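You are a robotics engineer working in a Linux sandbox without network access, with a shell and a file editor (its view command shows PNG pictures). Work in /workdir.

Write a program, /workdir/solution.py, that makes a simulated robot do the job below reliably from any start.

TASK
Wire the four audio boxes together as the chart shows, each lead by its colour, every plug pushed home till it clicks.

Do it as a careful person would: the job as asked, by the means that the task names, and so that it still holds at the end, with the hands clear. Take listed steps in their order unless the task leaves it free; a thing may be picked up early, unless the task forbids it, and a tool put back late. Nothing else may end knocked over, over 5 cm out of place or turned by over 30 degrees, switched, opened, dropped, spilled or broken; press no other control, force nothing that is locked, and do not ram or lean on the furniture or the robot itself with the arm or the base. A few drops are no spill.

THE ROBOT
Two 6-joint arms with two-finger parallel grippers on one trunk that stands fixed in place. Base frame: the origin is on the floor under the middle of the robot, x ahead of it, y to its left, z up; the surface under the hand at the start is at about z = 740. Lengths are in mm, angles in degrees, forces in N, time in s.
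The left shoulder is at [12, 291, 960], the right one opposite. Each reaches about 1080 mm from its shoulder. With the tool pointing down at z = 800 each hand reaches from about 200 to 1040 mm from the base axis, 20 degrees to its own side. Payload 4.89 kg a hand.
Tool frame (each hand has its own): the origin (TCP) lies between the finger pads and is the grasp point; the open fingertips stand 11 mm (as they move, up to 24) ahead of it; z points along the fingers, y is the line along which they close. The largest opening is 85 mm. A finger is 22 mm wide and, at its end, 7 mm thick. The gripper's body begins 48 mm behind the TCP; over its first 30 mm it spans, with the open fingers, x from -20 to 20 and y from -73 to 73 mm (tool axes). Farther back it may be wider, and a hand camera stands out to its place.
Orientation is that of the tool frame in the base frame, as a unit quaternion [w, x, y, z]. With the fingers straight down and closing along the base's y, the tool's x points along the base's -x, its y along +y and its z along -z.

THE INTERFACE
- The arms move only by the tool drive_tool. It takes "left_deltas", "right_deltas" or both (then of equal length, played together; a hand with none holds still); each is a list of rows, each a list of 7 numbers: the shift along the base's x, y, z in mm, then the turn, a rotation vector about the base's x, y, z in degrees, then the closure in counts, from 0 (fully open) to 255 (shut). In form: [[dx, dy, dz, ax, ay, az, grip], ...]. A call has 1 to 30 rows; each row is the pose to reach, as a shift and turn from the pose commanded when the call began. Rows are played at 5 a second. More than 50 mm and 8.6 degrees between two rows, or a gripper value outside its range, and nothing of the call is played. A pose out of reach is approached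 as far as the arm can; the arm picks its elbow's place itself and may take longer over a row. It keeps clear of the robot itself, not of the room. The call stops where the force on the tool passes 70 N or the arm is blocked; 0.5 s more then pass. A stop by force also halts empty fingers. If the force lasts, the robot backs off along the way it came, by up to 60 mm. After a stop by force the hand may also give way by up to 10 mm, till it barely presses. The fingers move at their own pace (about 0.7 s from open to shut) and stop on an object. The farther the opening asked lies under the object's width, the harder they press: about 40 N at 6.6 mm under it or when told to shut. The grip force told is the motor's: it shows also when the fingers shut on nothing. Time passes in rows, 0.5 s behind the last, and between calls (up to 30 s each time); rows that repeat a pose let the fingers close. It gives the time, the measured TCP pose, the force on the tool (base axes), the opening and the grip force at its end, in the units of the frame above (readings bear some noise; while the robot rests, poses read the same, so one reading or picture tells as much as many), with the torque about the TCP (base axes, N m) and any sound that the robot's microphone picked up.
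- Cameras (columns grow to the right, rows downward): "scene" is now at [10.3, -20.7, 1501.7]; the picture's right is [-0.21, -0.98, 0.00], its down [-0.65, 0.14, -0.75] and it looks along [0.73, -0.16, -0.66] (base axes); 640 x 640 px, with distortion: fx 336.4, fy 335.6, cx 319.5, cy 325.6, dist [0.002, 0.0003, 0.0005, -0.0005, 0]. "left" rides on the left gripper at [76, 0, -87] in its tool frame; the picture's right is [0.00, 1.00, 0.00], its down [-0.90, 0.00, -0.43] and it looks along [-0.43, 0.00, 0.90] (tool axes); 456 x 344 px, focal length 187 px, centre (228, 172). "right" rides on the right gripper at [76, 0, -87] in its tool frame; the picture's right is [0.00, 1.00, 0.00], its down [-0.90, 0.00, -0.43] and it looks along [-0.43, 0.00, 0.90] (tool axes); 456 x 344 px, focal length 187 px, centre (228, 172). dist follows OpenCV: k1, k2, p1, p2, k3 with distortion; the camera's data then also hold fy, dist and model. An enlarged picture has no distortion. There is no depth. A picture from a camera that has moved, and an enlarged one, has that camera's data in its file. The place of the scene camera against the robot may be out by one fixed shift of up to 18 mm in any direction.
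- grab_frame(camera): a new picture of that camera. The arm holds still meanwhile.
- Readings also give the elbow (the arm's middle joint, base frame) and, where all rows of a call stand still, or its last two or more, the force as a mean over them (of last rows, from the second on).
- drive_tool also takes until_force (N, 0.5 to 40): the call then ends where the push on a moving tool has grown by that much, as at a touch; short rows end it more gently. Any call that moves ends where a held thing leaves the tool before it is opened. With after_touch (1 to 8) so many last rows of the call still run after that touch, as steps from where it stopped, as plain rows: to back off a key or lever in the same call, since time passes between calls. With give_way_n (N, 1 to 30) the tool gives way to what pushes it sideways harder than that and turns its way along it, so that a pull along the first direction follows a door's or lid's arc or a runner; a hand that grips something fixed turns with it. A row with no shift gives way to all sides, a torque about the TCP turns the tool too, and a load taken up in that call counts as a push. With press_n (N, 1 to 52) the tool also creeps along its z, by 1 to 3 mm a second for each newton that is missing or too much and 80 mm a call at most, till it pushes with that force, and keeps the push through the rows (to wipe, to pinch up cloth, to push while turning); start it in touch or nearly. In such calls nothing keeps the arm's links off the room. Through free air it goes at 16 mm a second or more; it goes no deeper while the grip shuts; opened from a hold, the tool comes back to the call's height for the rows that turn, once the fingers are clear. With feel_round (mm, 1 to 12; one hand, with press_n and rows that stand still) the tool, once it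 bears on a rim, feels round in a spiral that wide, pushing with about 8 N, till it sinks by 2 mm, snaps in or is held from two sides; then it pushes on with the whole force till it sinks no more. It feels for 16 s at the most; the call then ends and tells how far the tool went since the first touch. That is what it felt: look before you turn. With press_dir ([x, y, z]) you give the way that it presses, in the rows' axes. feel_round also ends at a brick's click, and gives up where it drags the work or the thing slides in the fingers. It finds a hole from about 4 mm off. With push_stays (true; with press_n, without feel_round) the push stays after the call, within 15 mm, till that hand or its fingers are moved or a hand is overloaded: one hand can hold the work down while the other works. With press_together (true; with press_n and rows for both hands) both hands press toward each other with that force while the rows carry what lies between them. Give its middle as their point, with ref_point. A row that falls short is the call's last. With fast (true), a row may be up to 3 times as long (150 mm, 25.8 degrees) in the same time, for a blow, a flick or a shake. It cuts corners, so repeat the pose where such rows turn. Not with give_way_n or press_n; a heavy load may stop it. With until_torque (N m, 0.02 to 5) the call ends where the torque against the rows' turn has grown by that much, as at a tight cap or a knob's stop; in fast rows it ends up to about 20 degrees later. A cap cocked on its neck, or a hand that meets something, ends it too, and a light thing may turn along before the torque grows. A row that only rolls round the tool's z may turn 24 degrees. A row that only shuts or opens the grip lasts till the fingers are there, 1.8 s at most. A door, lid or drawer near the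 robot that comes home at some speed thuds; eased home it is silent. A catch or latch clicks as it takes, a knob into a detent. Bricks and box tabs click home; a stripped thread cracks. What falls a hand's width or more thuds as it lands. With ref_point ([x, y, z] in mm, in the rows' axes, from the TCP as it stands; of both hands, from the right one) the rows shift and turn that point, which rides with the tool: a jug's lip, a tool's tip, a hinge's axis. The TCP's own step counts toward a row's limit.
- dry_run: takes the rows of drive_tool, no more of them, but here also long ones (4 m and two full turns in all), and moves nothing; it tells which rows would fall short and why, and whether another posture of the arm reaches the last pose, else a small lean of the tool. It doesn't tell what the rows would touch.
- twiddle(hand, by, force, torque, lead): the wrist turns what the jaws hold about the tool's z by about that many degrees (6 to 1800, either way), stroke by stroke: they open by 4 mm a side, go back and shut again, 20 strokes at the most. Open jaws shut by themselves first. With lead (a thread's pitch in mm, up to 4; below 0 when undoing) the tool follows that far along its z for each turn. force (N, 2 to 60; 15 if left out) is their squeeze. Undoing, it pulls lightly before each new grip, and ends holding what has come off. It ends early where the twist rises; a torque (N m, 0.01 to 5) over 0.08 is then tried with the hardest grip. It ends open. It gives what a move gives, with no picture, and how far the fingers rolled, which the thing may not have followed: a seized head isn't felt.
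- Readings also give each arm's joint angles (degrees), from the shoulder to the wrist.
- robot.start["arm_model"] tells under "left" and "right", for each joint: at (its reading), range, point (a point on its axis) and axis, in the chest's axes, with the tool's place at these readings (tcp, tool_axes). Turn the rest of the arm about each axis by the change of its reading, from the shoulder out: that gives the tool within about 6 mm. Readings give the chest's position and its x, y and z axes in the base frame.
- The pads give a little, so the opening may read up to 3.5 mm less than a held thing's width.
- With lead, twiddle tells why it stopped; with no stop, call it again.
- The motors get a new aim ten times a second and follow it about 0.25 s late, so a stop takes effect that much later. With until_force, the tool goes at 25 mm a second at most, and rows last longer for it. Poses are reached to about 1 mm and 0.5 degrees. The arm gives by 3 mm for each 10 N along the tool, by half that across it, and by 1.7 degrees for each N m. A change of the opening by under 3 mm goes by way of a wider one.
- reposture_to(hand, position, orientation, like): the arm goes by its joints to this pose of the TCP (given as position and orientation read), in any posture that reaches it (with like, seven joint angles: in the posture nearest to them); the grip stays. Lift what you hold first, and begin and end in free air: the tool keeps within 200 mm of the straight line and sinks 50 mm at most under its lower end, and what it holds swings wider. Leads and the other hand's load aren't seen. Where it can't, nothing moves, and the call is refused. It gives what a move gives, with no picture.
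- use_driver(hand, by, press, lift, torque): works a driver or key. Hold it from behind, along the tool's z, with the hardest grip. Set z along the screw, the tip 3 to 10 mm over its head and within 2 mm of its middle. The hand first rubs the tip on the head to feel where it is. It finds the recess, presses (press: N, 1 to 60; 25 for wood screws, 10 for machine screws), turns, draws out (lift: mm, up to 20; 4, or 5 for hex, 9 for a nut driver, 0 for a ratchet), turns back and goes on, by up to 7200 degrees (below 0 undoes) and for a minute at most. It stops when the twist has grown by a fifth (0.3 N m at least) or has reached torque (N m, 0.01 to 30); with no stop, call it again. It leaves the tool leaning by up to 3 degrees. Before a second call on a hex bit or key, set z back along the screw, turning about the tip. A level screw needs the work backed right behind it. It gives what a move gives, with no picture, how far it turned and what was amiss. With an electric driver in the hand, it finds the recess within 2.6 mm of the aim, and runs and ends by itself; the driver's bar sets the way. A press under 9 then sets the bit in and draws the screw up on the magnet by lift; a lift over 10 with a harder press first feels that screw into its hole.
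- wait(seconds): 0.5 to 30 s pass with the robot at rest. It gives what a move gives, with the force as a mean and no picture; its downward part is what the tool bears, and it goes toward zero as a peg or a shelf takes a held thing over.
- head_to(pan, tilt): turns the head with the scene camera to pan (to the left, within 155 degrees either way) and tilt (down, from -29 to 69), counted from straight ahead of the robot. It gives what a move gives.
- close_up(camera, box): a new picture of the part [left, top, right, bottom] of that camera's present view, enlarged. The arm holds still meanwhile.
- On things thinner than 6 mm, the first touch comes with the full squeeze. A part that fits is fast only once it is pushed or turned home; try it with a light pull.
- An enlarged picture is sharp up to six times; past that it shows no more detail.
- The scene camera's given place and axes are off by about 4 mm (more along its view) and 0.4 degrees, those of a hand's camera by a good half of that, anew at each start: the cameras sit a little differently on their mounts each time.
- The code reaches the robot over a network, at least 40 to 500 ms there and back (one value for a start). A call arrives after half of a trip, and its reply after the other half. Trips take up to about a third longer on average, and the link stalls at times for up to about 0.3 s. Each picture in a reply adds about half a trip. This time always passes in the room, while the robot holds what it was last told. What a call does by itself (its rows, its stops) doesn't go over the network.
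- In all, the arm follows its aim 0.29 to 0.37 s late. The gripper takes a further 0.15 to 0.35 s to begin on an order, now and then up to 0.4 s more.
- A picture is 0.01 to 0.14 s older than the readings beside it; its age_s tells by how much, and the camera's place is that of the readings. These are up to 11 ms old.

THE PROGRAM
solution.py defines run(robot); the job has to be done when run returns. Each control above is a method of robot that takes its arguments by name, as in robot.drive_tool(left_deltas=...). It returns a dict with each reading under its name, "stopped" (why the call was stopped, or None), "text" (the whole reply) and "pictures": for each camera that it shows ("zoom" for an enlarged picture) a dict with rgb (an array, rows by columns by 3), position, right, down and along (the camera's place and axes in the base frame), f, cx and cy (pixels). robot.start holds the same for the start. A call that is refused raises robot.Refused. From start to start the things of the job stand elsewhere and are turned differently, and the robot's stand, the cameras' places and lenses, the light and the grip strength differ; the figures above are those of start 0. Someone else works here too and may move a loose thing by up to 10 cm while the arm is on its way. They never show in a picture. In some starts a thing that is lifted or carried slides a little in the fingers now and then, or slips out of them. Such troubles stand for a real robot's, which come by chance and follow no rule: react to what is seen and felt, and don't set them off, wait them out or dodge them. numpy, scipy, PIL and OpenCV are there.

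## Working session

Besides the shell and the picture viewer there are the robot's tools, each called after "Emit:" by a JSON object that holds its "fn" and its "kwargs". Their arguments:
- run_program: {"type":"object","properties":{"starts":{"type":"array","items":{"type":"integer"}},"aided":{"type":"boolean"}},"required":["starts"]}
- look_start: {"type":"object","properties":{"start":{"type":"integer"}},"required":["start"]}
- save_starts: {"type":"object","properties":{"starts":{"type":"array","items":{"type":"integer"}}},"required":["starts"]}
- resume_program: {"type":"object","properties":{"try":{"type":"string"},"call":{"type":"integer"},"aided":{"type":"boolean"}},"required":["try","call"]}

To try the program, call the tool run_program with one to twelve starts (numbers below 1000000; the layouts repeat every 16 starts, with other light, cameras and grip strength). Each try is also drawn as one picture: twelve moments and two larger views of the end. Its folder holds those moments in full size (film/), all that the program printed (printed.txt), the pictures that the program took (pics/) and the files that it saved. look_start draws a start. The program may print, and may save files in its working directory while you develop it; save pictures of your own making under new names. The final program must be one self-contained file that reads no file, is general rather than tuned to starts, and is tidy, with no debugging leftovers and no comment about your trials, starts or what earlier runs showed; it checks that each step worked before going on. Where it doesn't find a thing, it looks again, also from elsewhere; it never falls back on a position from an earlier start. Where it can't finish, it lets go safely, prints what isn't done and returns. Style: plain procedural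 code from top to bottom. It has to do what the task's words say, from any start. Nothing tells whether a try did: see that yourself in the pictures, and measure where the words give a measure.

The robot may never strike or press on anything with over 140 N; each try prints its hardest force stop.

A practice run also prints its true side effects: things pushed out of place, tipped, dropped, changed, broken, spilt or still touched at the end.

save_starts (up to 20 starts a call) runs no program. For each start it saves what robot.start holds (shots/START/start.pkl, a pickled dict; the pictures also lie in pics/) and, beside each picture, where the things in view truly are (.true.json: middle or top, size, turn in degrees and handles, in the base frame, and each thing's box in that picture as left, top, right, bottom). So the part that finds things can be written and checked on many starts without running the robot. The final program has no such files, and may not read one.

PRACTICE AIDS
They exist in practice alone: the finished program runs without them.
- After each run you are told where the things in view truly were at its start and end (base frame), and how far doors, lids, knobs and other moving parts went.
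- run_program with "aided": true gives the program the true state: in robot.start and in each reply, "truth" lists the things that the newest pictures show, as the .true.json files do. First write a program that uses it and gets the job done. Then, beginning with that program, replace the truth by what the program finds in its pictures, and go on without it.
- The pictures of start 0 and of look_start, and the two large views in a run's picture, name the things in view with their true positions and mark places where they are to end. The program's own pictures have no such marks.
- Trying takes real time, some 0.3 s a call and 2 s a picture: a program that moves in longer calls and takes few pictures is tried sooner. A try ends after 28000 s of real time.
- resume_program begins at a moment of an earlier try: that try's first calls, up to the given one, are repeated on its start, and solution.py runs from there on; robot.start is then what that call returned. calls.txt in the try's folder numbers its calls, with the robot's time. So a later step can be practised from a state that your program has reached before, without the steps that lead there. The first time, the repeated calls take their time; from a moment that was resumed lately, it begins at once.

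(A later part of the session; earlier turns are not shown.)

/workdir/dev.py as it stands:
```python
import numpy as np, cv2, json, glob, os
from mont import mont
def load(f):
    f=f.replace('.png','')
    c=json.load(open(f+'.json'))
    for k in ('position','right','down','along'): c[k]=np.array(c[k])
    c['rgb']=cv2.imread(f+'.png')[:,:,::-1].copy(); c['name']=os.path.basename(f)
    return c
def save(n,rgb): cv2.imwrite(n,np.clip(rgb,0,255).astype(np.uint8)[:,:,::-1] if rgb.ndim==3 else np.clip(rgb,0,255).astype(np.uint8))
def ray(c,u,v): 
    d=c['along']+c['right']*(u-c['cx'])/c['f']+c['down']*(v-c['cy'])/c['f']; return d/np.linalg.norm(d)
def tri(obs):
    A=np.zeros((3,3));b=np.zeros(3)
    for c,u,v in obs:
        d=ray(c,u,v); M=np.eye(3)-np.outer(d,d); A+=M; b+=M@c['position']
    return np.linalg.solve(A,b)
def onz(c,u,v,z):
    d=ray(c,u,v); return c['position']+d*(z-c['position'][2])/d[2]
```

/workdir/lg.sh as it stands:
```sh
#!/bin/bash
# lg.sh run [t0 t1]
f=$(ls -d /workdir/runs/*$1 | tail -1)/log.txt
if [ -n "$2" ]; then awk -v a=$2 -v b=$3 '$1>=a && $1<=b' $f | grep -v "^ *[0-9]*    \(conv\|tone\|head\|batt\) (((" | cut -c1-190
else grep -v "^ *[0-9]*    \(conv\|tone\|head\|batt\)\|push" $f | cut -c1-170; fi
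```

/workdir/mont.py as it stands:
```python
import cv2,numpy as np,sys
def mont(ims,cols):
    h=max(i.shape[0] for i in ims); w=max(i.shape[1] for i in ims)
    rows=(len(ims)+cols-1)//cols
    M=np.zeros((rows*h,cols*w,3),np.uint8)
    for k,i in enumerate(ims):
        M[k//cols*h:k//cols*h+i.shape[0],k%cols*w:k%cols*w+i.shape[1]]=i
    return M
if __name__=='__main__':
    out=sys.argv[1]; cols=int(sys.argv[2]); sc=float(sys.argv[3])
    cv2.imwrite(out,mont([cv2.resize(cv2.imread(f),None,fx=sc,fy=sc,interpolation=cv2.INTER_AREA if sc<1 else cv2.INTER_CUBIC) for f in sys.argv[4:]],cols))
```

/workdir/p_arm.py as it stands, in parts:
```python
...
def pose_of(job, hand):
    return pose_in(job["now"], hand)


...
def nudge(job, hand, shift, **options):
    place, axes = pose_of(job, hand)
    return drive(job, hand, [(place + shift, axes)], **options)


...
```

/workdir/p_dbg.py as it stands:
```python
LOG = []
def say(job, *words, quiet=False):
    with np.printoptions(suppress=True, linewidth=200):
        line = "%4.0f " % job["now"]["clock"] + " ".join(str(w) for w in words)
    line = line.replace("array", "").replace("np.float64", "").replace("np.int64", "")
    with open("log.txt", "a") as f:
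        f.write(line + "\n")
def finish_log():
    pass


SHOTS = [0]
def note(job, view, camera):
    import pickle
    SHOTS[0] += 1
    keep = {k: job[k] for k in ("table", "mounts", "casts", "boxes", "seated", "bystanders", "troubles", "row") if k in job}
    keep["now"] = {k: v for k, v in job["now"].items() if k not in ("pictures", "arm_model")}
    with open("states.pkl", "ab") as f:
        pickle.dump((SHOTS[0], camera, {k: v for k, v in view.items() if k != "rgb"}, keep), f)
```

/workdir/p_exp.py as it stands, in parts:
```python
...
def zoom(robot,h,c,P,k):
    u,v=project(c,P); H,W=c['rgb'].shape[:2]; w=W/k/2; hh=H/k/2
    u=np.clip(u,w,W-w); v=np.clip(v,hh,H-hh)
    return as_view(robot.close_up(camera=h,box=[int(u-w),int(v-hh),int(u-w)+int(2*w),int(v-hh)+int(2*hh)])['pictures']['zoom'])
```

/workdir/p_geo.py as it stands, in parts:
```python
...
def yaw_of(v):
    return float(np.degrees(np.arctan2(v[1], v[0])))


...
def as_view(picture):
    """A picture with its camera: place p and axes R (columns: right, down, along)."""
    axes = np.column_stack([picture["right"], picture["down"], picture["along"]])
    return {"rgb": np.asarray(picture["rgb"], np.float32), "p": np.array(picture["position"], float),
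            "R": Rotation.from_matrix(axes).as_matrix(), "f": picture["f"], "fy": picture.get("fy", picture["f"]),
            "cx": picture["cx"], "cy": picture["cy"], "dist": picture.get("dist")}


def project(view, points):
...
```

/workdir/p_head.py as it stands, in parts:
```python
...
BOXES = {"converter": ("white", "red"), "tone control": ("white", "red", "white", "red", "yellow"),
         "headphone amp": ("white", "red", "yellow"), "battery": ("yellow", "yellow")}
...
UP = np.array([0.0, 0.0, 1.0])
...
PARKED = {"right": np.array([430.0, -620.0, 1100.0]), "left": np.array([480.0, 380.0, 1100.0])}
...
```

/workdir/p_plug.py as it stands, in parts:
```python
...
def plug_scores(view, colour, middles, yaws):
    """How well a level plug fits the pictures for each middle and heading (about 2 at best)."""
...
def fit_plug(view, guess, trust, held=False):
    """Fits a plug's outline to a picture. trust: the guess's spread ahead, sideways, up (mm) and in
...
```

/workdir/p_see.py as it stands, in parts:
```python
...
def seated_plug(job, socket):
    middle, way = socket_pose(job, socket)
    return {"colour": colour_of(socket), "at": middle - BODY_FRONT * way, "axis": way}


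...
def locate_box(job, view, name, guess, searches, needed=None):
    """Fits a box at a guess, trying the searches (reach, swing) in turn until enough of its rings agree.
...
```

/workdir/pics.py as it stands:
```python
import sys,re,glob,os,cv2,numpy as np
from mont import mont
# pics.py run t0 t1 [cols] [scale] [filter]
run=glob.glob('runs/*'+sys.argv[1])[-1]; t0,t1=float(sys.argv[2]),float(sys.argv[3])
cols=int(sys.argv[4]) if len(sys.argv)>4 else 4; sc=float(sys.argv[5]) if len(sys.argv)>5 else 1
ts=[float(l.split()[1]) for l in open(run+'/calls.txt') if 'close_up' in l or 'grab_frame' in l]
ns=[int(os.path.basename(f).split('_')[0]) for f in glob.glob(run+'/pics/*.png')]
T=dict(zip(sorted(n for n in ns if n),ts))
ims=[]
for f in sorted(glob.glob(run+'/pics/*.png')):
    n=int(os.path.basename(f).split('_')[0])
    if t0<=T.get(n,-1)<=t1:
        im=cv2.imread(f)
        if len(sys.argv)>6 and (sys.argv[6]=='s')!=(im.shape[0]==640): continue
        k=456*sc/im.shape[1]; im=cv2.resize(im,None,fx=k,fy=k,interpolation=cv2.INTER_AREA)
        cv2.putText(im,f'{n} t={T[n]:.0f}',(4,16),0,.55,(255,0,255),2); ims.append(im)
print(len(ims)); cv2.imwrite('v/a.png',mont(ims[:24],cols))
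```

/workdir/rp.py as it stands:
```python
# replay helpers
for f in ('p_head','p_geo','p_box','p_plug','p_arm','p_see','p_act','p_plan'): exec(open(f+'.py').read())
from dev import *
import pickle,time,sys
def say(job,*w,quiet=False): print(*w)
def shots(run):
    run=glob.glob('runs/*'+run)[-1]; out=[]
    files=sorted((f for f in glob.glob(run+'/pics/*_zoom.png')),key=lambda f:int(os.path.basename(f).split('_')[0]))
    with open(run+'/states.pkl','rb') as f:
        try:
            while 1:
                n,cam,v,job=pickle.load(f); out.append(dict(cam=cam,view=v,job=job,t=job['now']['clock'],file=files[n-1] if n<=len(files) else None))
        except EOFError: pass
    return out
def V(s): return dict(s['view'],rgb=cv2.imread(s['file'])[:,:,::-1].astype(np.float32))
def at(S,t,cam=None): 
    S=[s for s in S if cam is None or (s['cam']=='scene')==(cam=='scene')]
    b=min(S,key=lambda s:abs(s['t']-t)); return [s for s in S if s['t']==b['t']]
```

View /workdir/v/a.png

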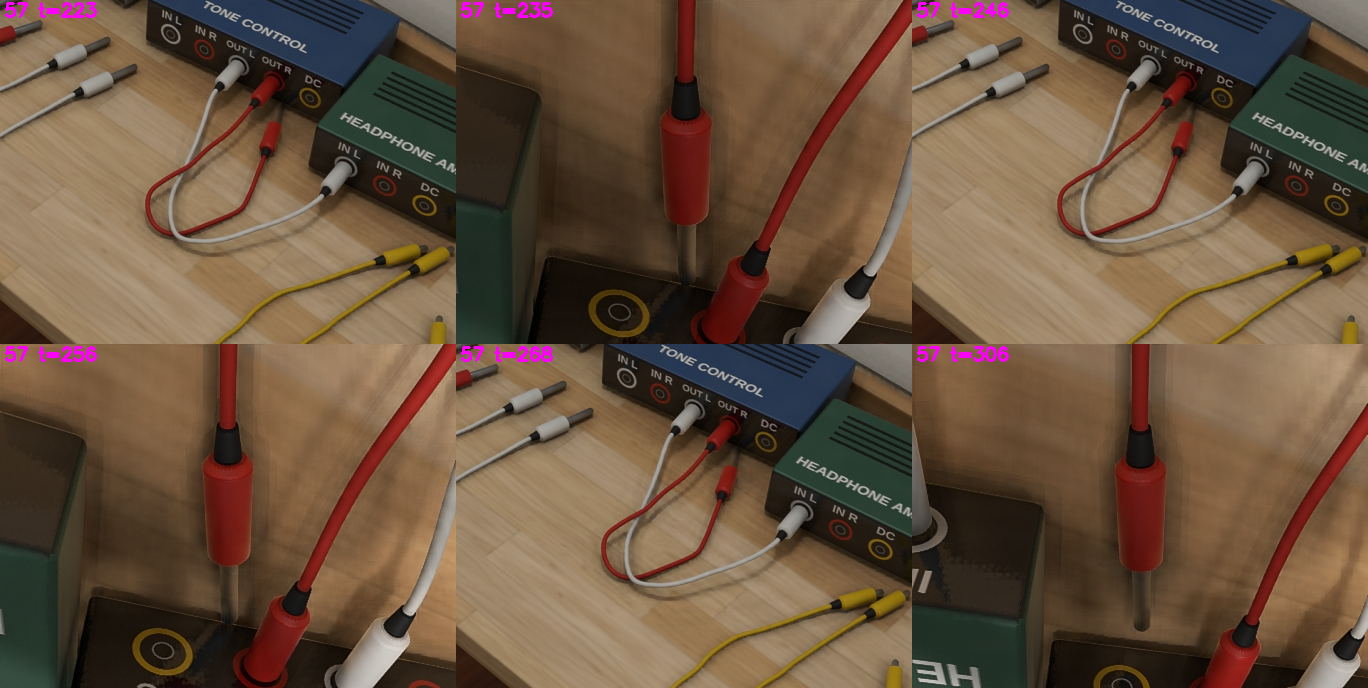

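```bash
cd /workdir && ./lg.sh 011_start57 160 224 | cut -c1-150; python pics.py 011_start57 165 224 4 1; awk '$2>=205 && $2<=224' runs/011_start57/calls.txt; ls runs/011_start57/film; grep -h "   \(tone\|head\|conv\|batt\) ((" runs/011_*/log.txt runs/010_*/log.txt | wc -l; for f in runs/011_*/log.txt runs/010_*/log.txt; do python - $f <<'E'
import sys,re
for l in open(sys.argv[1]):
    m=re.match(r' *(\d+) +(tone|head|conv|batt) \(\(\[(.*?)\]',l)
    if m:
        v=[float(x) for x in m[3].split(',')]
        if max(abs(v[0]),abs(v[1]))>5 and int(m[1])>75: print(sys.argv[1][5:16],m[1],m[2],v)
E
done
```

```text
 163   grip [ 0.  0. 24.  0.] short 0.2 w 13.3
 173   box (([0.2, 0. , 0.1]), ([0.2, 0.5, 0. , 0.8, 0.2]))
 173   held [0.5 0.2 0.1] [-0. -0. -0.] 1.0 1
 179   in 18.6 [-5.5, 5.1, 1.9]
 179    push 0.0 [-6.  5.  2.] 7
 180    push 3.2 [-6.  5.  2.] 7
 182    push 7.2 [-6.  4.  2.] 7
 183    push 10.2 [-6.  5.  2.] 8
 183   home True [-1.2 -0.2  0.5] 8
 191    tone (([-0.3,  0. , -0.1]), ([1. , 1. , 0.5, 0.5, 1. ]))
 191    head (([-0., -0., -0.]), ([0.5, 1. , 1. ]))
 191    conv (([-0. ,  0.1,  0. ]), ([1., 1.]))
 191    batt (([-0., -0., -0.]), ([1., 1.]))
 191 survey 3 [('r', 2.0), ('r', 2.0), ('w', 2.0), ('w', 2.0), ('y', 1.9), ('y', 1.9), ('r', 1.9), ('y', 1.9), ('y', 1.9)]
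 191   ends [30. 30.  4.] [73. 73.  5.]
 191 red s,d,yaw 9 36 41 -> ('headphone amp', 1) ['right', 29, 0, 591, -10] 
 202   look [-3.1  1.   0.8] z 7.8 dyaw -1 tilt 1 sc 2.05 fit 0.92
 202   blocked False [129.3   0.   20.4   0. ] -8.4
 211   draw 6 [-63.   7.  -2.] [-69. -10.   0.] short -0.5 w 2.3
 223    tone (([-22.5,  -2.9,   9.4]), ([1. , 1. , 0.4, 0.4, 1. ]))
 223    head (([-33. ,  24. ,   8.3]), ([0.5, 1. , 1. ]))
 223    conv (([-0. , -0.1, -0. ]), ([1., 1.]))
 223    batt (([-0.1, -0.1, -0. ]), ([1., 1.]))
 223 survey 3 [('r', 2.0), ('r', 2.0), ('w', 2.0), ('w', 2.0), ('y', 1.9), ('y', 1.9), ('y', 1.9), ('r', 1.8), ('y', 1.8)]
 223   ends [30. 30.  3.] [73. 73.  4.]
 223 red s,d,yaw 85 47 25 -> ('headphone amp', 1) ['right', 35, 0, 508, 0] 
12
136 206.6 s drive_tool
137 208.7 s drive_tool
138 210.6 s drive_tool
139 211.5 s drive_tool
140 215.2 s drive_tool
141 216.9 s drive_tool
142 218.4 s drive_tool
143 222.8 s drive_tool
144 222.9 s close_up
145 223.1 s close_up
146 223.2 s close_up
147 223.4 s close_up
00_0s.png
01_22s.png
02_45s.png
03_71s.png
04_99s.png
05_127s.png
06_156s.png
07_202s.png
08_261s.png
09_325s.png
10_403s.png
11_488s.png
1016
011_start50 385 tone [-12.4, 0.0, 5.7]
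011_start50 385 conv [-7.9, -3.1, 4.7]
011_start50 440 tone [10.5, -5.2, -6.2]
011_start57 223 tone [-22.5, -2.9, 9.4]
011_start57 223 head [-33.0, 24.0, 8.3]
010_start32 443 conv [6.8, -6.8, -1.6]
010_start32 923 tone [-24.2, 7.6, 4.2]
010_start32 923 head [-5.1, 17.9, -6.0]
010_start32 954 tone [-5.9, -1.9, 2.1]
010_start32 954 head [-34.7, 11.4, 3.1]
```

View /workdir/v/a.png

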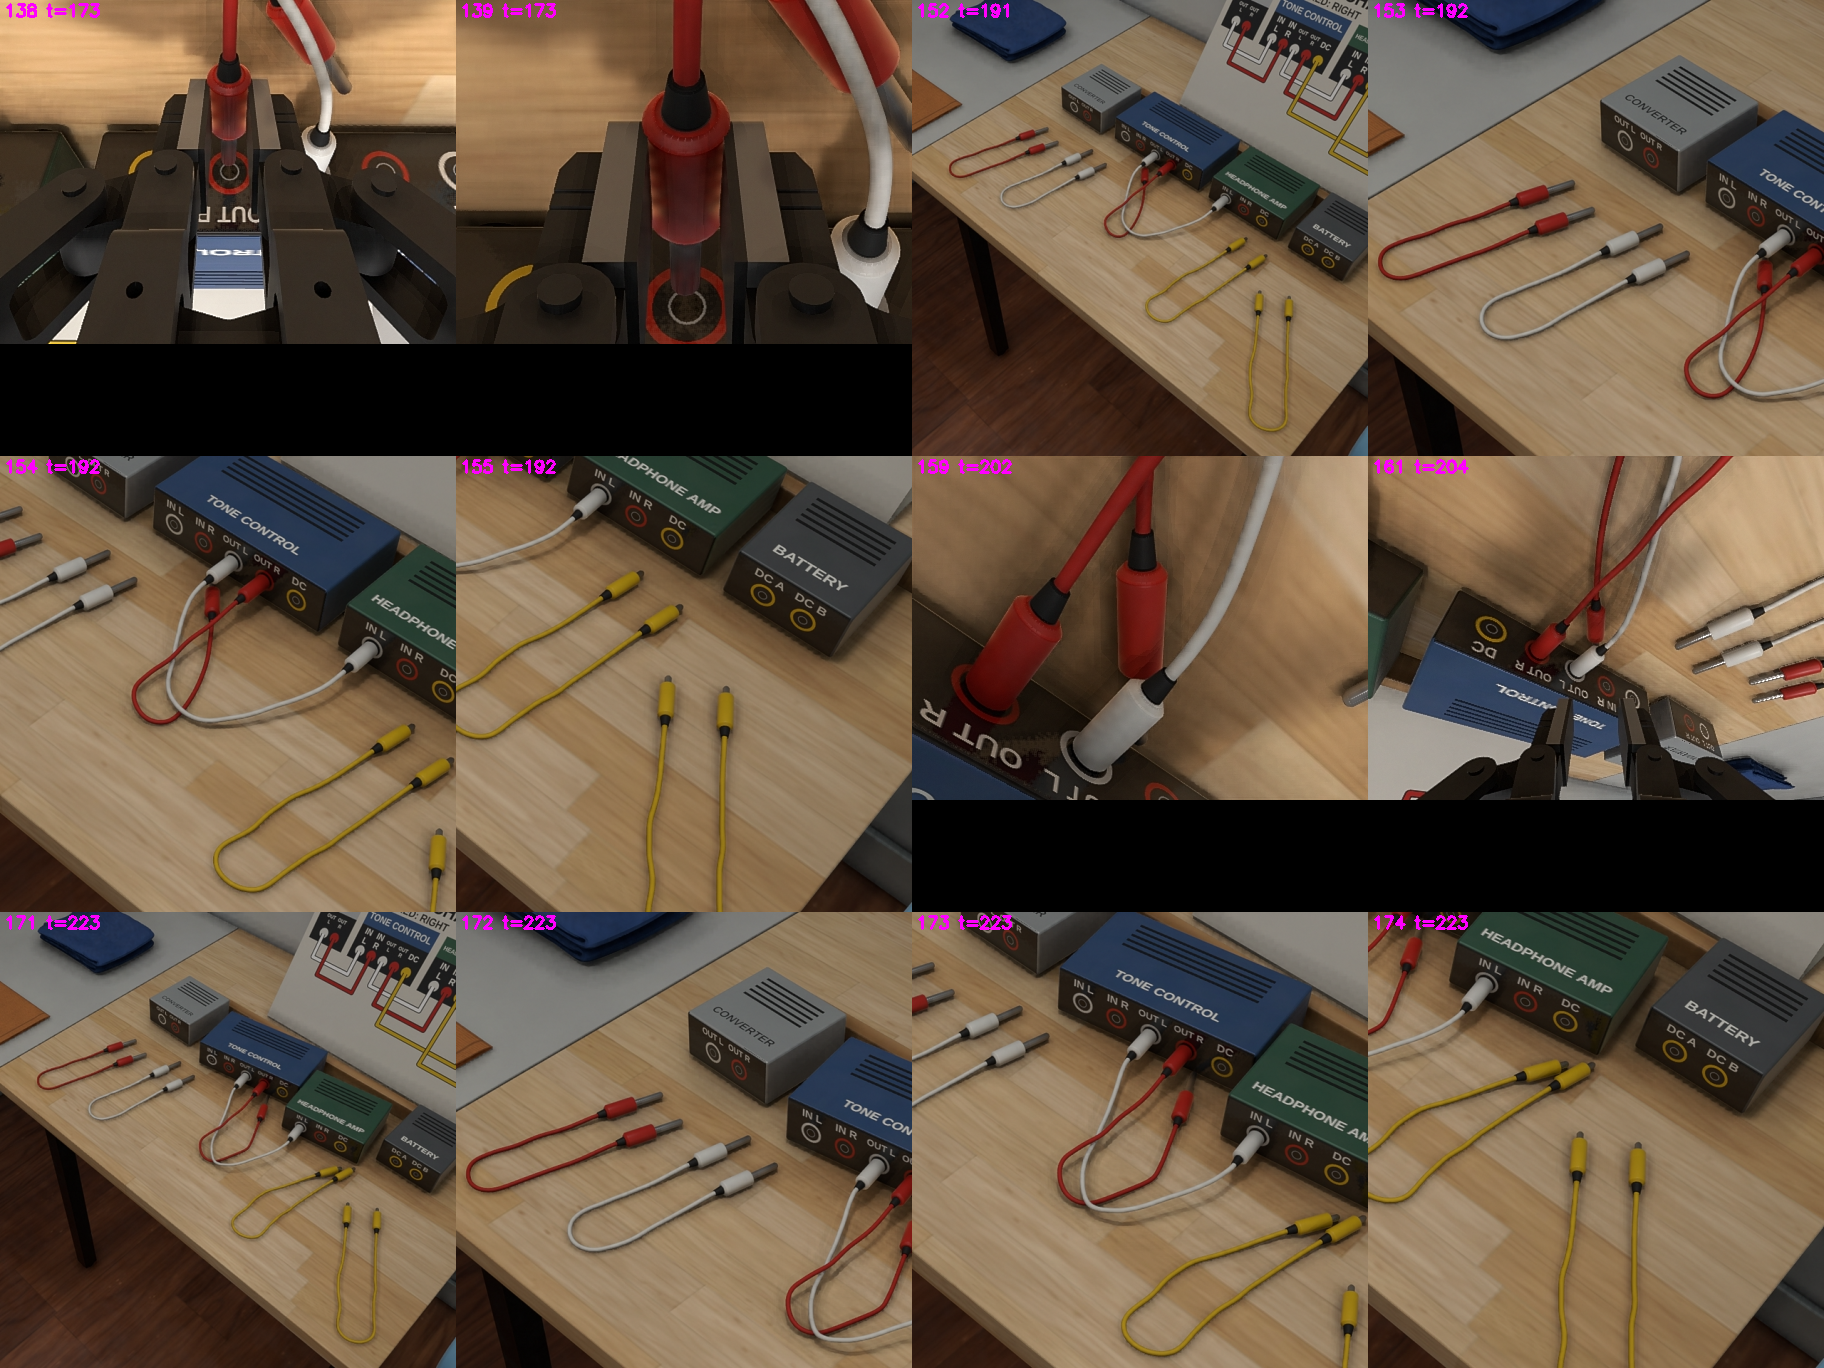

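```bash
cd /workdir && ./lg.sh 011_start50 330 386 | cut -c1-150;  awk '$2>=365 && $2<=386' runs/011_start50/calls.txt; ./lg.sh 010_start32 880 955 | cut -c1-150; awk '$2>=905 && $2<=955' runs/010_start32/calls.txt | grep -v close_up; ./lg.sh 011_start51 500 600 | grep -v push| cut -c1-150; awk '$1>=360 && $1<=385' runs/011_start51/calls.txt
```

```text
 338   box (([-0.2,  0.3, -0. ]), ([0. , 0.6]))
 338   held [-0.   0.   0.2] [-0. -1. -0.] 1.0 1
 344   in 18.9 [-8.8, 6.0, 0.9]
 344    push 0.0 [-9.  6.  1.] 10
 345    push 4.1 [-9.  4. -1.] 9
 346    push 7.6 [-7.  4.  1.] 8
 348    push 10.0 [-8.  8.  2.] 11
 348   home True [-1.   0.2  0.3] 11
 356    tone (([ 0.1,  0.1, -0. ]), ([0.4, 1. , 1. , 0.1, 1. ]))
 356    head (([ 0.1, -0.1, -0. ]), ([1. , 0.4, 0.5]))
 356    conv (([ 0.2, -0.5,  0.5]), ([0.4, 0.1]))
 356    batt (([ 0.1, -0.1,  0. ]), ([1. , 0.6]))
 356 survey 7 [('w', 2.0), ('y', 2.0), ('r', 1.9), ('w', 1.8), ('y', 1.6)]
 356    refused right hand would fall short: row 1, 2 (row 1: joint 3 at its end (1 is at the shoulder); short by 48.0 mm and 3.0 degrees; another pos
 356 red s,d,yaw -193 34 39 -> ('tone control', 1) ['left', 35, 0, 784, -14] 
 363   look [-2.2  1.4 -1.9] z 5.1 dyaw -2 tilt 0 sc 1.91 fit 0.74
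 363   blocked False [192.4  -5.   20.4   1.5] -8.7
 373   draw 8 [-74.  11.  -2.] [-62. -33.   0.] short -0.7 w 2.4
 385    tone (([-12.4,   0. ,   5.7]), ([0.4, 1. , 1. , 0. , 1. ]))
 385    head (([-0.2,  0. , -0. ]), ([1. , 0.4, 0.5]))
 385    conv (([-7.9, -3.1,  4.7]), ([0.4, 0.2]))
 385    batt (([-0.1,  0. , -0. ]), ([1. , 0.6]))
 385 survey 7 [('w', 2.0), ('w', 2.0), ('y', 2.0), ('r', 1.8), ('y', 1.7)]
 385 red s,d,yaw -129 38 33 -> ('tone control', 1) ['right', 35, 0, 722, -4] 
236 365.4 s drive_tool
237 365.5 s close_up
238 368.4 s drive_tool
239 370.5 s drive_tool
240 372.8 s drive_tool
241 373.6 s drive_tool
242 377.5 s drive_tool
243 379.2 s drive_tool
244 380.7 s drive_tool
245 385.0 s drive_tool
246 385.0 s close_up
247 385.2 s close_up
248 385.3 s close_up
249 385.4 s close_up
 880    push 2.5 [0. 2. 0.] 1
 884    push 0.0 [-7.  6.  2.] 9
 885    push 3.6 [-7.  5.  2.] 9
 886    push 7.3 [-7.  4.  2.] 8
 888    push 10.4 [-8.  6.  2.] 10
 888   home True [-1.   0.3  0.2] 10
 897    tone (([-0.,  0., -0.]), ([0.4, 0.2, 1. , 0.1, 0.6]))
 897    head (([ 0.1, -0.3, -0. ]), ([0.1, 0.3, 0.6]))
 897    conv (([ 0., -0., -0.]), ([0.5, 0.3]))
 897    batt (([ 0.,  0., -0.]), ([0.6, 0.6]))
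 897 survey 11 [('w', 1.5)]
 897 white s,d,yaw 77 90 35 -> ('tone control', 2) ['right', 22, 0, 660, 7] 
 906   look [-3.1 -0.2  0.7] z 7.7 dyaw 0 tilt 2 sc 1.73 fit 0.76
 906   blocked False False [214.3  -5.   24.    0. ]
 912    stop: row 7 (right hand): the force on the tool changed by as much as was asked; the  {'until_force': 5}
 912    touch [0.4 0.1 4.7]
 914   draw 5 [-58.   5.  -2.] [-70.  -0.   0.] short 4.6 w 0.0
 923    tone (([-24.2,   7.6,   4.2]), ([0.5, 0.3, 1. , 0.4, 0.6]))
 923    head (([-5.1, 17.9, -6. ]), ([0.3, 0.4, 0.6]))
 923    conv (([-0., -0.,  0.]), ([0.6, 0.3]))
 923    batt (([0., 0., 0.]), ([0.6, 0.6]))
 923 survey 11 [('w', 1.4)]
 923 white s,d,yaw 80 96 49 -> ('tone control', 2) ['right', 22, 0, 634, 7] 
 933   look [1.2 0.7 0.7] z 7.7 dyaw -1 tilt 3 sc 1.5 fit 0.86
 933   blocked False False [130.3  -5.   20.4   0. ]
 942   draw 5 [-59.  -3.  -2.] [-39. -39.  -0.] short 1.4 w 2.5
 954    tone (([-5.9, -1.9,  2.1]), ([0.4, 0.2, 1. , 0.1, 0.6]))
 954    head (([-34.7,  11.4,   3.1]), ([0.1, 0.1, 0.6]))
 954    conv (([-0.,  0., -0.]), ([0.6, 0.3]))
 954    batt (([-0.,  0., -0.]), ([0.6, 0.6]))
 954 survey 11 [('w', 2.0)]
 954 white s,d,yaw 121 105 27 -> ('tone control', 2) ['right', 22, 0, 625, 7] 
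484 906.3 s drive_tool
487 910.2 s drive_tool
488 912.4 s drive_tool
489 914.3 s drive_tool
490 916.2 s drive_tool
491 918.0 s drive_tool
492 922.7 s drive_tool
497 928.2 s dry_run
498 933.3 s drive_tool
501 937.3 s drive_tool
502 939.6 s drive_tool
503 941.7 s drive_tool
504 942.9 s drive_tool
505 946.2 s drive_tool
506 948.1 s drive_tool
507 949.8 s drive_tool
508 954.3 s drive_tool
 503   look [-0.1 -0.1  0.1] z 7.1 dyaw -2 tilt 3 sc 2.05 fit 1.0
 510   grip [10.6  2.  20.4  1.5] short 1.9 w 13.3
 519   box (([-0.5,  0.9, -0. ]), ([0.7, 0. ]))
 519   held [ 0.2 -0.5  0.8] [-0. -0. -1.] 1.0 1
 526   in 18.6 [-4.1, 3.7, 0.2]
 531   home True [ 1.3  0.4 -0.3] 9
 541    tone (([-0. ,  0.1,  0. ]), ([0.2, 1. , 0.1, 0. , 0.6]))
 541    head (([-0. , -0.1,  0. ]), ([0.4, 0.1, 0.6]))
 541    conv (([ 0.6, -1. , -0.1]), ([0.2, 1. ]))
 541    batt (([-0. , -0.1,  0. ]), ([0.6, 0.5]))
 541 survey 10 [('r', 2.0), ('r', 1.8)]
 541 order [1] 3.2
 541 red s,d,yaw -198 91 -11 -> ('converter', 1) ['left', 35, 0, 782, 8] 
 549   look [ 2.2  0.3 -0.9] z 6.1 dyaw -6 tilt 2 sc 2.04 fit 0.96
 556   grip [ 0.  0. 24.  0.] short 0.6 w 12.8
 564   box (([2.9, 0.6, 0. ]), ([0. , 0.4]))
 564   held [0.4 0.6 0.7] [ 2. -2.  2.] 0.86 4
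 573   in 18.6 [-8.7, 5.0, -0.3]
 577   home True [ 0.3 -0.3 -0.1] 11
 586    tone (([-0. , -0.1,  0. ]), ([0.3, 1. , 0.1, 0. , 0.6]))
 586    head (([ 0.1,  0. , -0. ]), ([0.4, 0. , 0.6]))
 586    conv (([-1.2, -2. ,  0.4]), ([0.3, 0.2]))
 586    batt (([ 0.1,  0. , -0. ]), ([0.6, 0.5]))
 586 survey 11 [('r', 1.5)]
 586 red s,d,yaw -132 42 15 -> ('tone control', 1) ['right', 35, 0, 711, 0] 
 594   look [ 1.2 -0.3 -2.7] z 4.3 dyaw 2 tilt 3 sc 2.0 fit 0.86
360 613.4 s drive_tool
361 615.7 s drive_tool
362 618.3 s drive_tool
363 619.5 s drive_tool
364 620.7 s drive_tool
365 622.0 s drive_tool
366 623.2 s drive_tool
367 624.3 s drive_tool
368 626.3 s drive_tool
369 627.9 s drive_tool
370 632.1 s drive_tool
371 632.2 s close_up
372 632.4 s close_up
373 632.6 s close_up
374 632.8 s close_up
```

```bash
cd /workdir && cp solution.py v3_debug.py && cat p_head.py p_dbg.py p_geo.py p_box.py p_plug.py p_arm.py p_see.py > solution.py && cat >> solution.py <<'E'
def run(robot):
    now = robot.wait(seconds=0.5)
    job = {"robot": robot, "now": now, "grip": {}, "clicked": False}
    hand = min(PARKED, key=lambda h: now[h + "_position"][2])
    job["grip"][hand] = round(255 * (1 - (now[hand + "_grip_width"] + 0.3) / 85))
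    lens = as_view(robot.grab_frame(camera="scene")["pictures"]["scene"])
    for k in range(6):
        place, axes = pose_of(job, hand)
        print(k, hand, place.round(), job["now"][hand + "_force"], job["now"][hand + "_grip_width"], job["now"]["stopped"])
        robot.close_up(camera=hand, box=[114, 150, 342, 322])
        c = project(lens, place + 0 * axes[:, 2] - 20 * UP)
        robot.close_up(camera="scene", box=[int(c[0] - 55), int(c[1] - 55), int(c[0] + 55), int(c[1] + 55)])
        if job["now"]["stopped"]:
            break
        nudge(job, hand, 25 * UP, step=10, until_force=3)
E
```

```text
(no output)
```

Emit:
{"fn": "resume_program", "kwargs": {"try": "011_start57", "call": 142}}

```text
start 57: the program ran to its end; ended at 220 s after 7 calls; force stops 0; side effects: wj white lead2 is still touched; picture: runs/012_start57/film.png
truly, at the start (base frame, mm): white signal lead middle [741.0, 74.0, 743.0]; white jack plug middle [816.0, -3.0, 746.0], turned -147.0 degrees; white jack plug middle [779.0, -26.0, 746.0], turned -147.0 degrees; red signal lead middle [815.0, 167.0, 743.0]; red jack plug middle [882.0, 83.0, 746.0], turned -153.0 degrees; red jack plug middle [843.0, 63.0, 746.0], turned -153.0 degrees; white signal lead middle [575.0, -22.0, 743.0]; white jack plug middle [642.0, -107.0, 746.0], turned -154.0 degrees; white jack plug middle [602.0, -126.0, 746.0], turned -154.0 degrees; red signal lead middle [639.0, 21.0, 743.0]; red jack plug middle [733.0, -32.0, 746.0], turned -131.0 degrees; red jack plug middle [703.0, -65.0, 746.0], turned -131.0 degrees; yellow power lead middle [375.0, -269.0, 742.0]; yellow power plug middle [492.0, -275.0, 746.0], turned -104.0 degrees; yellow power plug middle [481.0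, -317.0, 746.0], turned -104.0 degrees; yellow power lead middle [523.0, -179.0, 742.0]
truly, at the end (base frame, mm): white signal lead middle [741.0, 74.0, 743.0]; white jack plug middle [816.0, -3.0, 746.0], turned -147.0 degrees; white jack plug middle [779.0, -26.0, 746.0], turned -147.0 degrees; red signal lead middle [815.0, 167.0, 743.0]; red jack plug middle [882.0, 83.0, 746.0], turned -153.0 degrees; red jack plug middle [843.0, 63.0, 746.0], turned -153.0 degrees; white signal lead middle [664.0, -134.0, 793.0]; white jack plug middle [795.0, -139.0, 766.0], turned -133.0 degrees; white jack plug middle [677.0, -239.0, 766.0], turned -133.0 degrees; red signal lead middle [667.0, -108.0, 783.0]; red jack plug middle [771.0, -164.0, 766.0], turned -135.0 degrees; red jack plug middle [692.0, -191.0, 747.0], turned -138.0 degrees; yellow power lead middle [375.0, -269.0, 742.0]; yellow power plug middle [492.0, -275.0, 746.0], turned -104.0 degrees; yellow power plug middle [481.0, -317.0, 746.0], turned -104.0 degrees; yellow power lead middle [523.0, -179.0, 742.0]
0 right [ 621. -123.  837.] [9.2, -6.5, -6.0] 13.8 None
1 right [ 622. -124.  841.] [5.2, -2.6, -3.3] 13.0 stopped in row 2 (right hand): the force on the tool changed by as much as was asked; the commanded pose now lies on the row's line, as far along as the tool got
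```

```bash
cd /workdir && ls runs/012_start57/pics; python - <<'E'
import cv2,glob
from mont import mont
f=sorted(glob.glob('runs/012_start57/pics/*zoom.png'))
ims=[cv2.imread(x) for x in f]
ims=[cv2.resize(i,(int(i.shape[1]*640/i.shape[0]),640)) for i in ims]
import numpy as np
cv2.imwrite('v/a.png',np.hstack(ims[:2]))
E
```

```text
173_scene.json
173_scene.png
174_zoom.json
174_zoom.png
175_zoom.json
175_zoom.png
177_zoom.json
177_zoom.png
178_zoom.json
178_zoom.png
```

View /workdir/v/a.png

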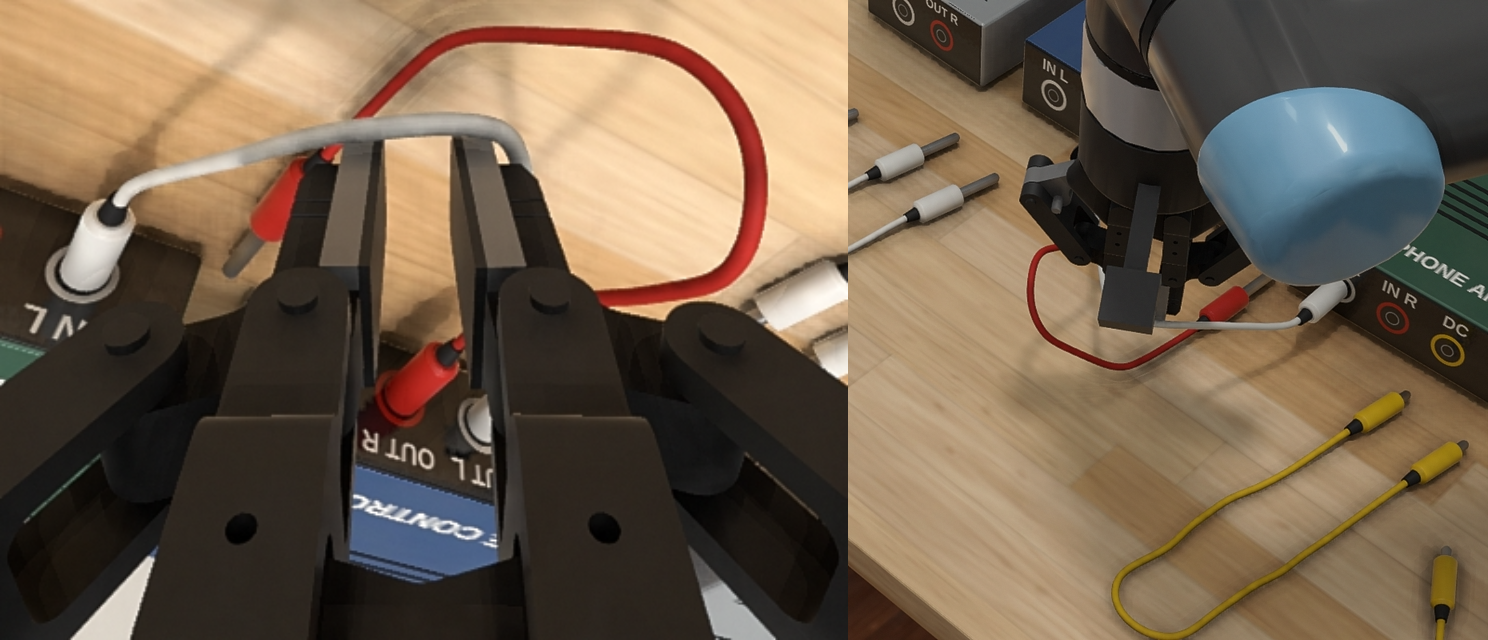

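```bash
cd /workdir; ./lg.sh 011_start55 505 595 | cut -c1-130 | grep -v "^left\|^right"; python pics.py 011_start55 516 594 4 1 h
```

```text
 507    tone (([-0.,  0., -0.]), ([0.4, 0.2, 0.3, 1. , 1. ]))
 507    head (([-0.,  0., -0.]), ([0.3, 1. , 0.5]))
 507    conv (([ 0. ,  0.1, -0.1]), ([0.2, 0.4]))
 507    batt (([ 0.3, -0.2, -0.1]), ([1. , 0.5]))
 507 survey 8 [('r', 2.0), ('y', 1.9), ('r', 1.8), ('y', 1.7)]
 507 order [3, 4] 3.1
 507 red s,d,yaw 3 92 1 -> ('tone control', 3) ['right', 22, 0, 575, 7] 
 517   look [ 1.  -1.6 -0.6] z 6.4 dyaw -2 tilt 5 sc 2.0 fit 0.8
 525   grip [27.1 -5.  20.4  1.5] short -0.3 w 13.0
 533   box (([-0.1,  0.4, -0.5]), ([0.3, 0.1, 0.1, 0.6, 0. ]))
 533   held [ 2.3 -0.2  1.2] [ 3. -1.  5.] 0.82 4
 539    stop: row 7 (right hand): the force on the tool changed by as much as was asked; the  {'until_force': 8}
 539   in -0.0 [-0.6, 1.1, -0.6]
 539    push 0.0 [-1.  1. -1.] 1
 541    push 0.2 [-8.  6.  1.] 10
 542    push 0.6 [-10.  10.   1.] 14
 543    push 1.7 [-14.  13.  -1.] 19
 561   felt [4.  3.5 1.7] False clock: 561.4
 561    push 0.0 [-4.  6. -3.] 7
 563    push 0.1 [-9. 12. -0.] 15
 564    push 0.3 [-15.  14.  -2.] 20
 565    push 1.3 [-18.  17.  -3.] 24
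 567    push 2.6 [-20.  19.  -6.] 27
 567   home False [-23.4   3.3  -0.6] 27
 576   box (([ 0.4, -0.9,  0.4]), ([0.3, 0.1, 0. , 0.3, 0.1]))
 576   held [ 0.9  0.2 -2.6] [ -4.  -0. -19.] 1.0 3
 593    tone (([-0.1, -0. ,  0.3]), ([0.3, 0.1, 0.4, 1. , 1. ]))
 593    head (([ 0., -0., -0.]), ([0.3, 1. , 0.5]))
 593    conv (([ 0.2,  0.1, -0. ]), ([0.2, 0.4]))
 593    batt (([ 0., -0., -0.]), ([1. , 0.5]))
 593 survey 8 [('r', 1.9), ('y', 1.9), ('r', 1.9), ('y', 1.7)]
 593 order [3, 4] 1.8
 593 red s,d,yaw -2 87 13 -> ('tone control', 3) ['right', 22, 0, 572, 7] 
5
```

View /workdir/v/a.png

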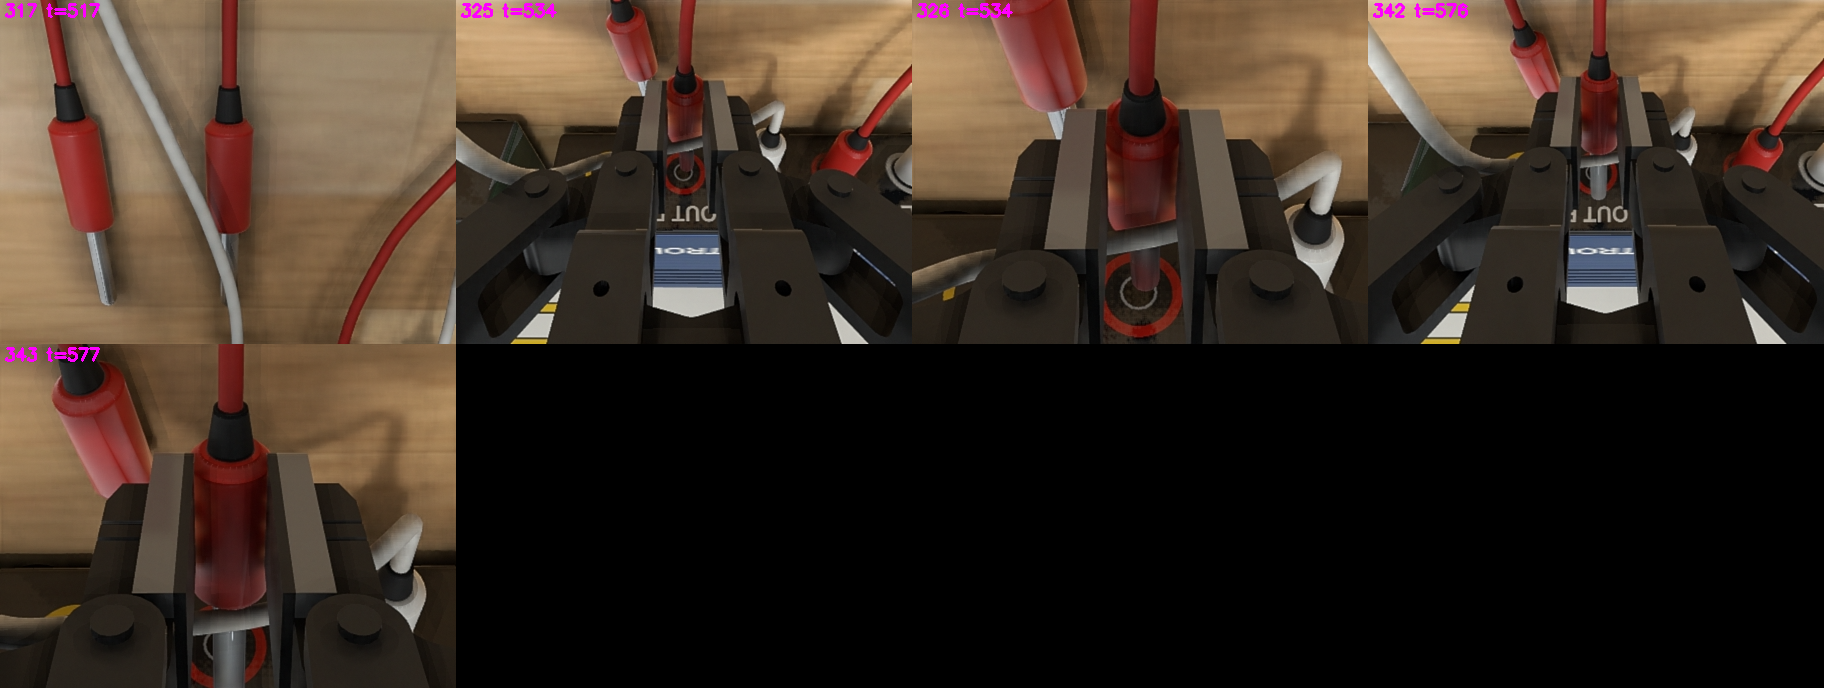

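```bash
cd /workdir && cat > t13.py <<'E'
from rp import *
from multiprocessing import Pool
def one(run):
    S=shots(run); out=[]
    ts=sorted({s['t'] for s in S if s['cam']=='scene' and s['job'].get('seated')})
    for t in ts[::3]+ts[-1:]:
        L=at(S,t,'scene')
        if len(L)<4: continue
        job=L[0]['job']; views=[V(s) for s in L[1:4]]
        for name,pose in job['boxes'].items():
            middle=np.r_[pose[:2],job['table']+26]
            v=min(views,key=lambda v:abs(project(v,middle)[0]-v['rgb'].shape[1]/2))
            f=locate_box(job,v,name,pose,((0,0),(30,10)))
            if f: job['boxes'][name]=f[0]
            for k in range(len(BOXES[name])):
                p=seated_plug(job,(name,k))
                offs=np.arange(-30,6,1.0)
                sc=plug_scores(v,p['colour'],p['at']+offs[:,None]*p['axis'],[yaw_of(p['axis'])])[:,0]
                g=fit_plug(v,p,np.array([3,.7,.7,2,2]))
                out.append((run[-2:],round(t),name[:4],k,(name,k) in job['seated'],round(float(sc[30]),2),float(offs[sc.argmax()]),round(float(sc.max()),2),round(float((g['at']-p['at'])@p['axis']),1),round(g['fit'],2)))
    return out
if __name__=='__main__':
    R=[r for o in Pool(4).map(one,['011_start%d'%n for n in (49,50,51,52,55,56,57,58,59,60,61,62)]) for r in o]
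    for flag in (True,False):
        A=np.array([r[5:] for r in R if r[4]==flag]); print(flag,len(A)); print(np.percentile(A,[0,1,5,25,50,75,95,99,100],axis=0).round(2))
    for r in R:
        if r[4] and (r[5]<0.8 or abs(r[8])>2): print(r)
E
nproc; time python t13.py
```

```text
2
True 486
[[ -0.06 -30.     0.    -2.6    0.  ]
 [  0.   -30.     0.    -2.     0.  ]
 [  1.35  -2.     1.44  -1.5    0.52]
 [  1.56   1.     1.67  -0.8    0.78]
 [  1.63   2.     1.75  -0.5    0.88]
 [  1.86   2.     1.89  -0.2    0.96]
 [  1.96   3.     2.     0.     1.  ]
 [  1.99   4.     2.02   0.21   1.  ]
 [  2.03   4.     2.04   2.8    1.  ]]
False 402
[[-2.500e-01 -3.000e+01  0.000e+00 -3.400e+00  0.000e+00]
 [-2.300e-01 -2.191e+01  1.000e-02 -3.300e+00  0.000e+00]
 [-1.800e-01 -7.000e+00  4.000e-02 -3.000e+00  0.000e+00]
 [-3.000e-02 -6.000e+00  1.000e-01 -2.000e+00  1.000e-01]
 [ 0.000e+00 -5.000e+00  1.500e-01  3.100e+00  1.600e-01]
 [ 1.000e-02  2.000e+00  1.900e-01  3.500e+00  2.000e-01]
 [ 6.000e-02  2.000e+00  2.100e-01  3.800e+00  2.200e-01]
 [ 1.000e-01  5.000e+00  2.100e-01  4.300e+00  2.600e-01]
 [ 1.200e-01  5.000e+00  4.200e-01  4.600e+00  2.800e-01]]
('51', 632, 'tone', 0, True, 0.0, -30.0, 0.0, 0.0, 0.0)
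('51', 632, 'tone', 1, True, 0.0, -30.0, 0.0, 2.8, 0.08)
('51', 632, 'tone', 2, True, 0.19, -1.0, 0.29, 2.0, 0.2)
('51', 632, 'tone', 3, True, 0.0, -30.0, 0.0, -2.6, 0.18)
('51', 632, 'tone', 4, True, 0.0, -30.0, 0.0, 0.0, 0.0)
('51', 632, 'head', 0, True, 0.73, 3.0, 0.82, -1.3, 0.52)
('51', 632, 'conv', 0, True, 0.0, -30.0, 0.0, 0.0, 0.0)
('51', 632, 'conv', 1, True, 0.0, -30.0, 0.0, 0.0, 0.0)
('51', 632, 'batt', 0, True, 0.26, 3.0, 0.34, -1.5, 0.5)
('51', 632, 'tone', 0, True, 0.0, -30.0, 0.0, 0.0, 0.0)
('51', 632, 'tone', 1, True, 0.0, -30.0, 0.0, 2.8, 0.08)
('51', 632, 'tone', 2, True, 0.19, -1.0, 0.29, 2.0, 0.2)
('51', 632, 'tone', 3, True, 0.0, -30.0, 0.0, -2.6, 0.18)
('51', 632, 'tone', 4, True, 0.0, -30.0, 0.0, 0.0, 0.0)
('51', 632, 'head', 0, True, 0.73, 3.0, 0.82, -1.3, 0.52)
('51', 632, 'conv', 0, True, 0.0, -30.0, 0.0, 0.0, 0.0)
('51', 632, 'conv', 1, True, 0.0, -30.0, 0.0, 0.0, 0.0)
('51', 632, 'batt', 0, True, 0.26, 3.0, 0.34, -1.4, 0.5)
('57', 223, 'head', 0, True, -0.06, -26.0, 0.52, 0.2, 0.12)
('58', 413, 'tone', 3, True, 0.46, 3.0, 0.74, -0.1, 0.52)
('58', 413, 'head', 1, True, 0.0, -30.0, 0.0, 0.0, 0.0)
('58', 413, 'head', 2, True, 0.0, -30.0, 0.0, 0.0, 0.0)
real	3m35.518s
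user	6m40.170s
sys	0m3.208s
```

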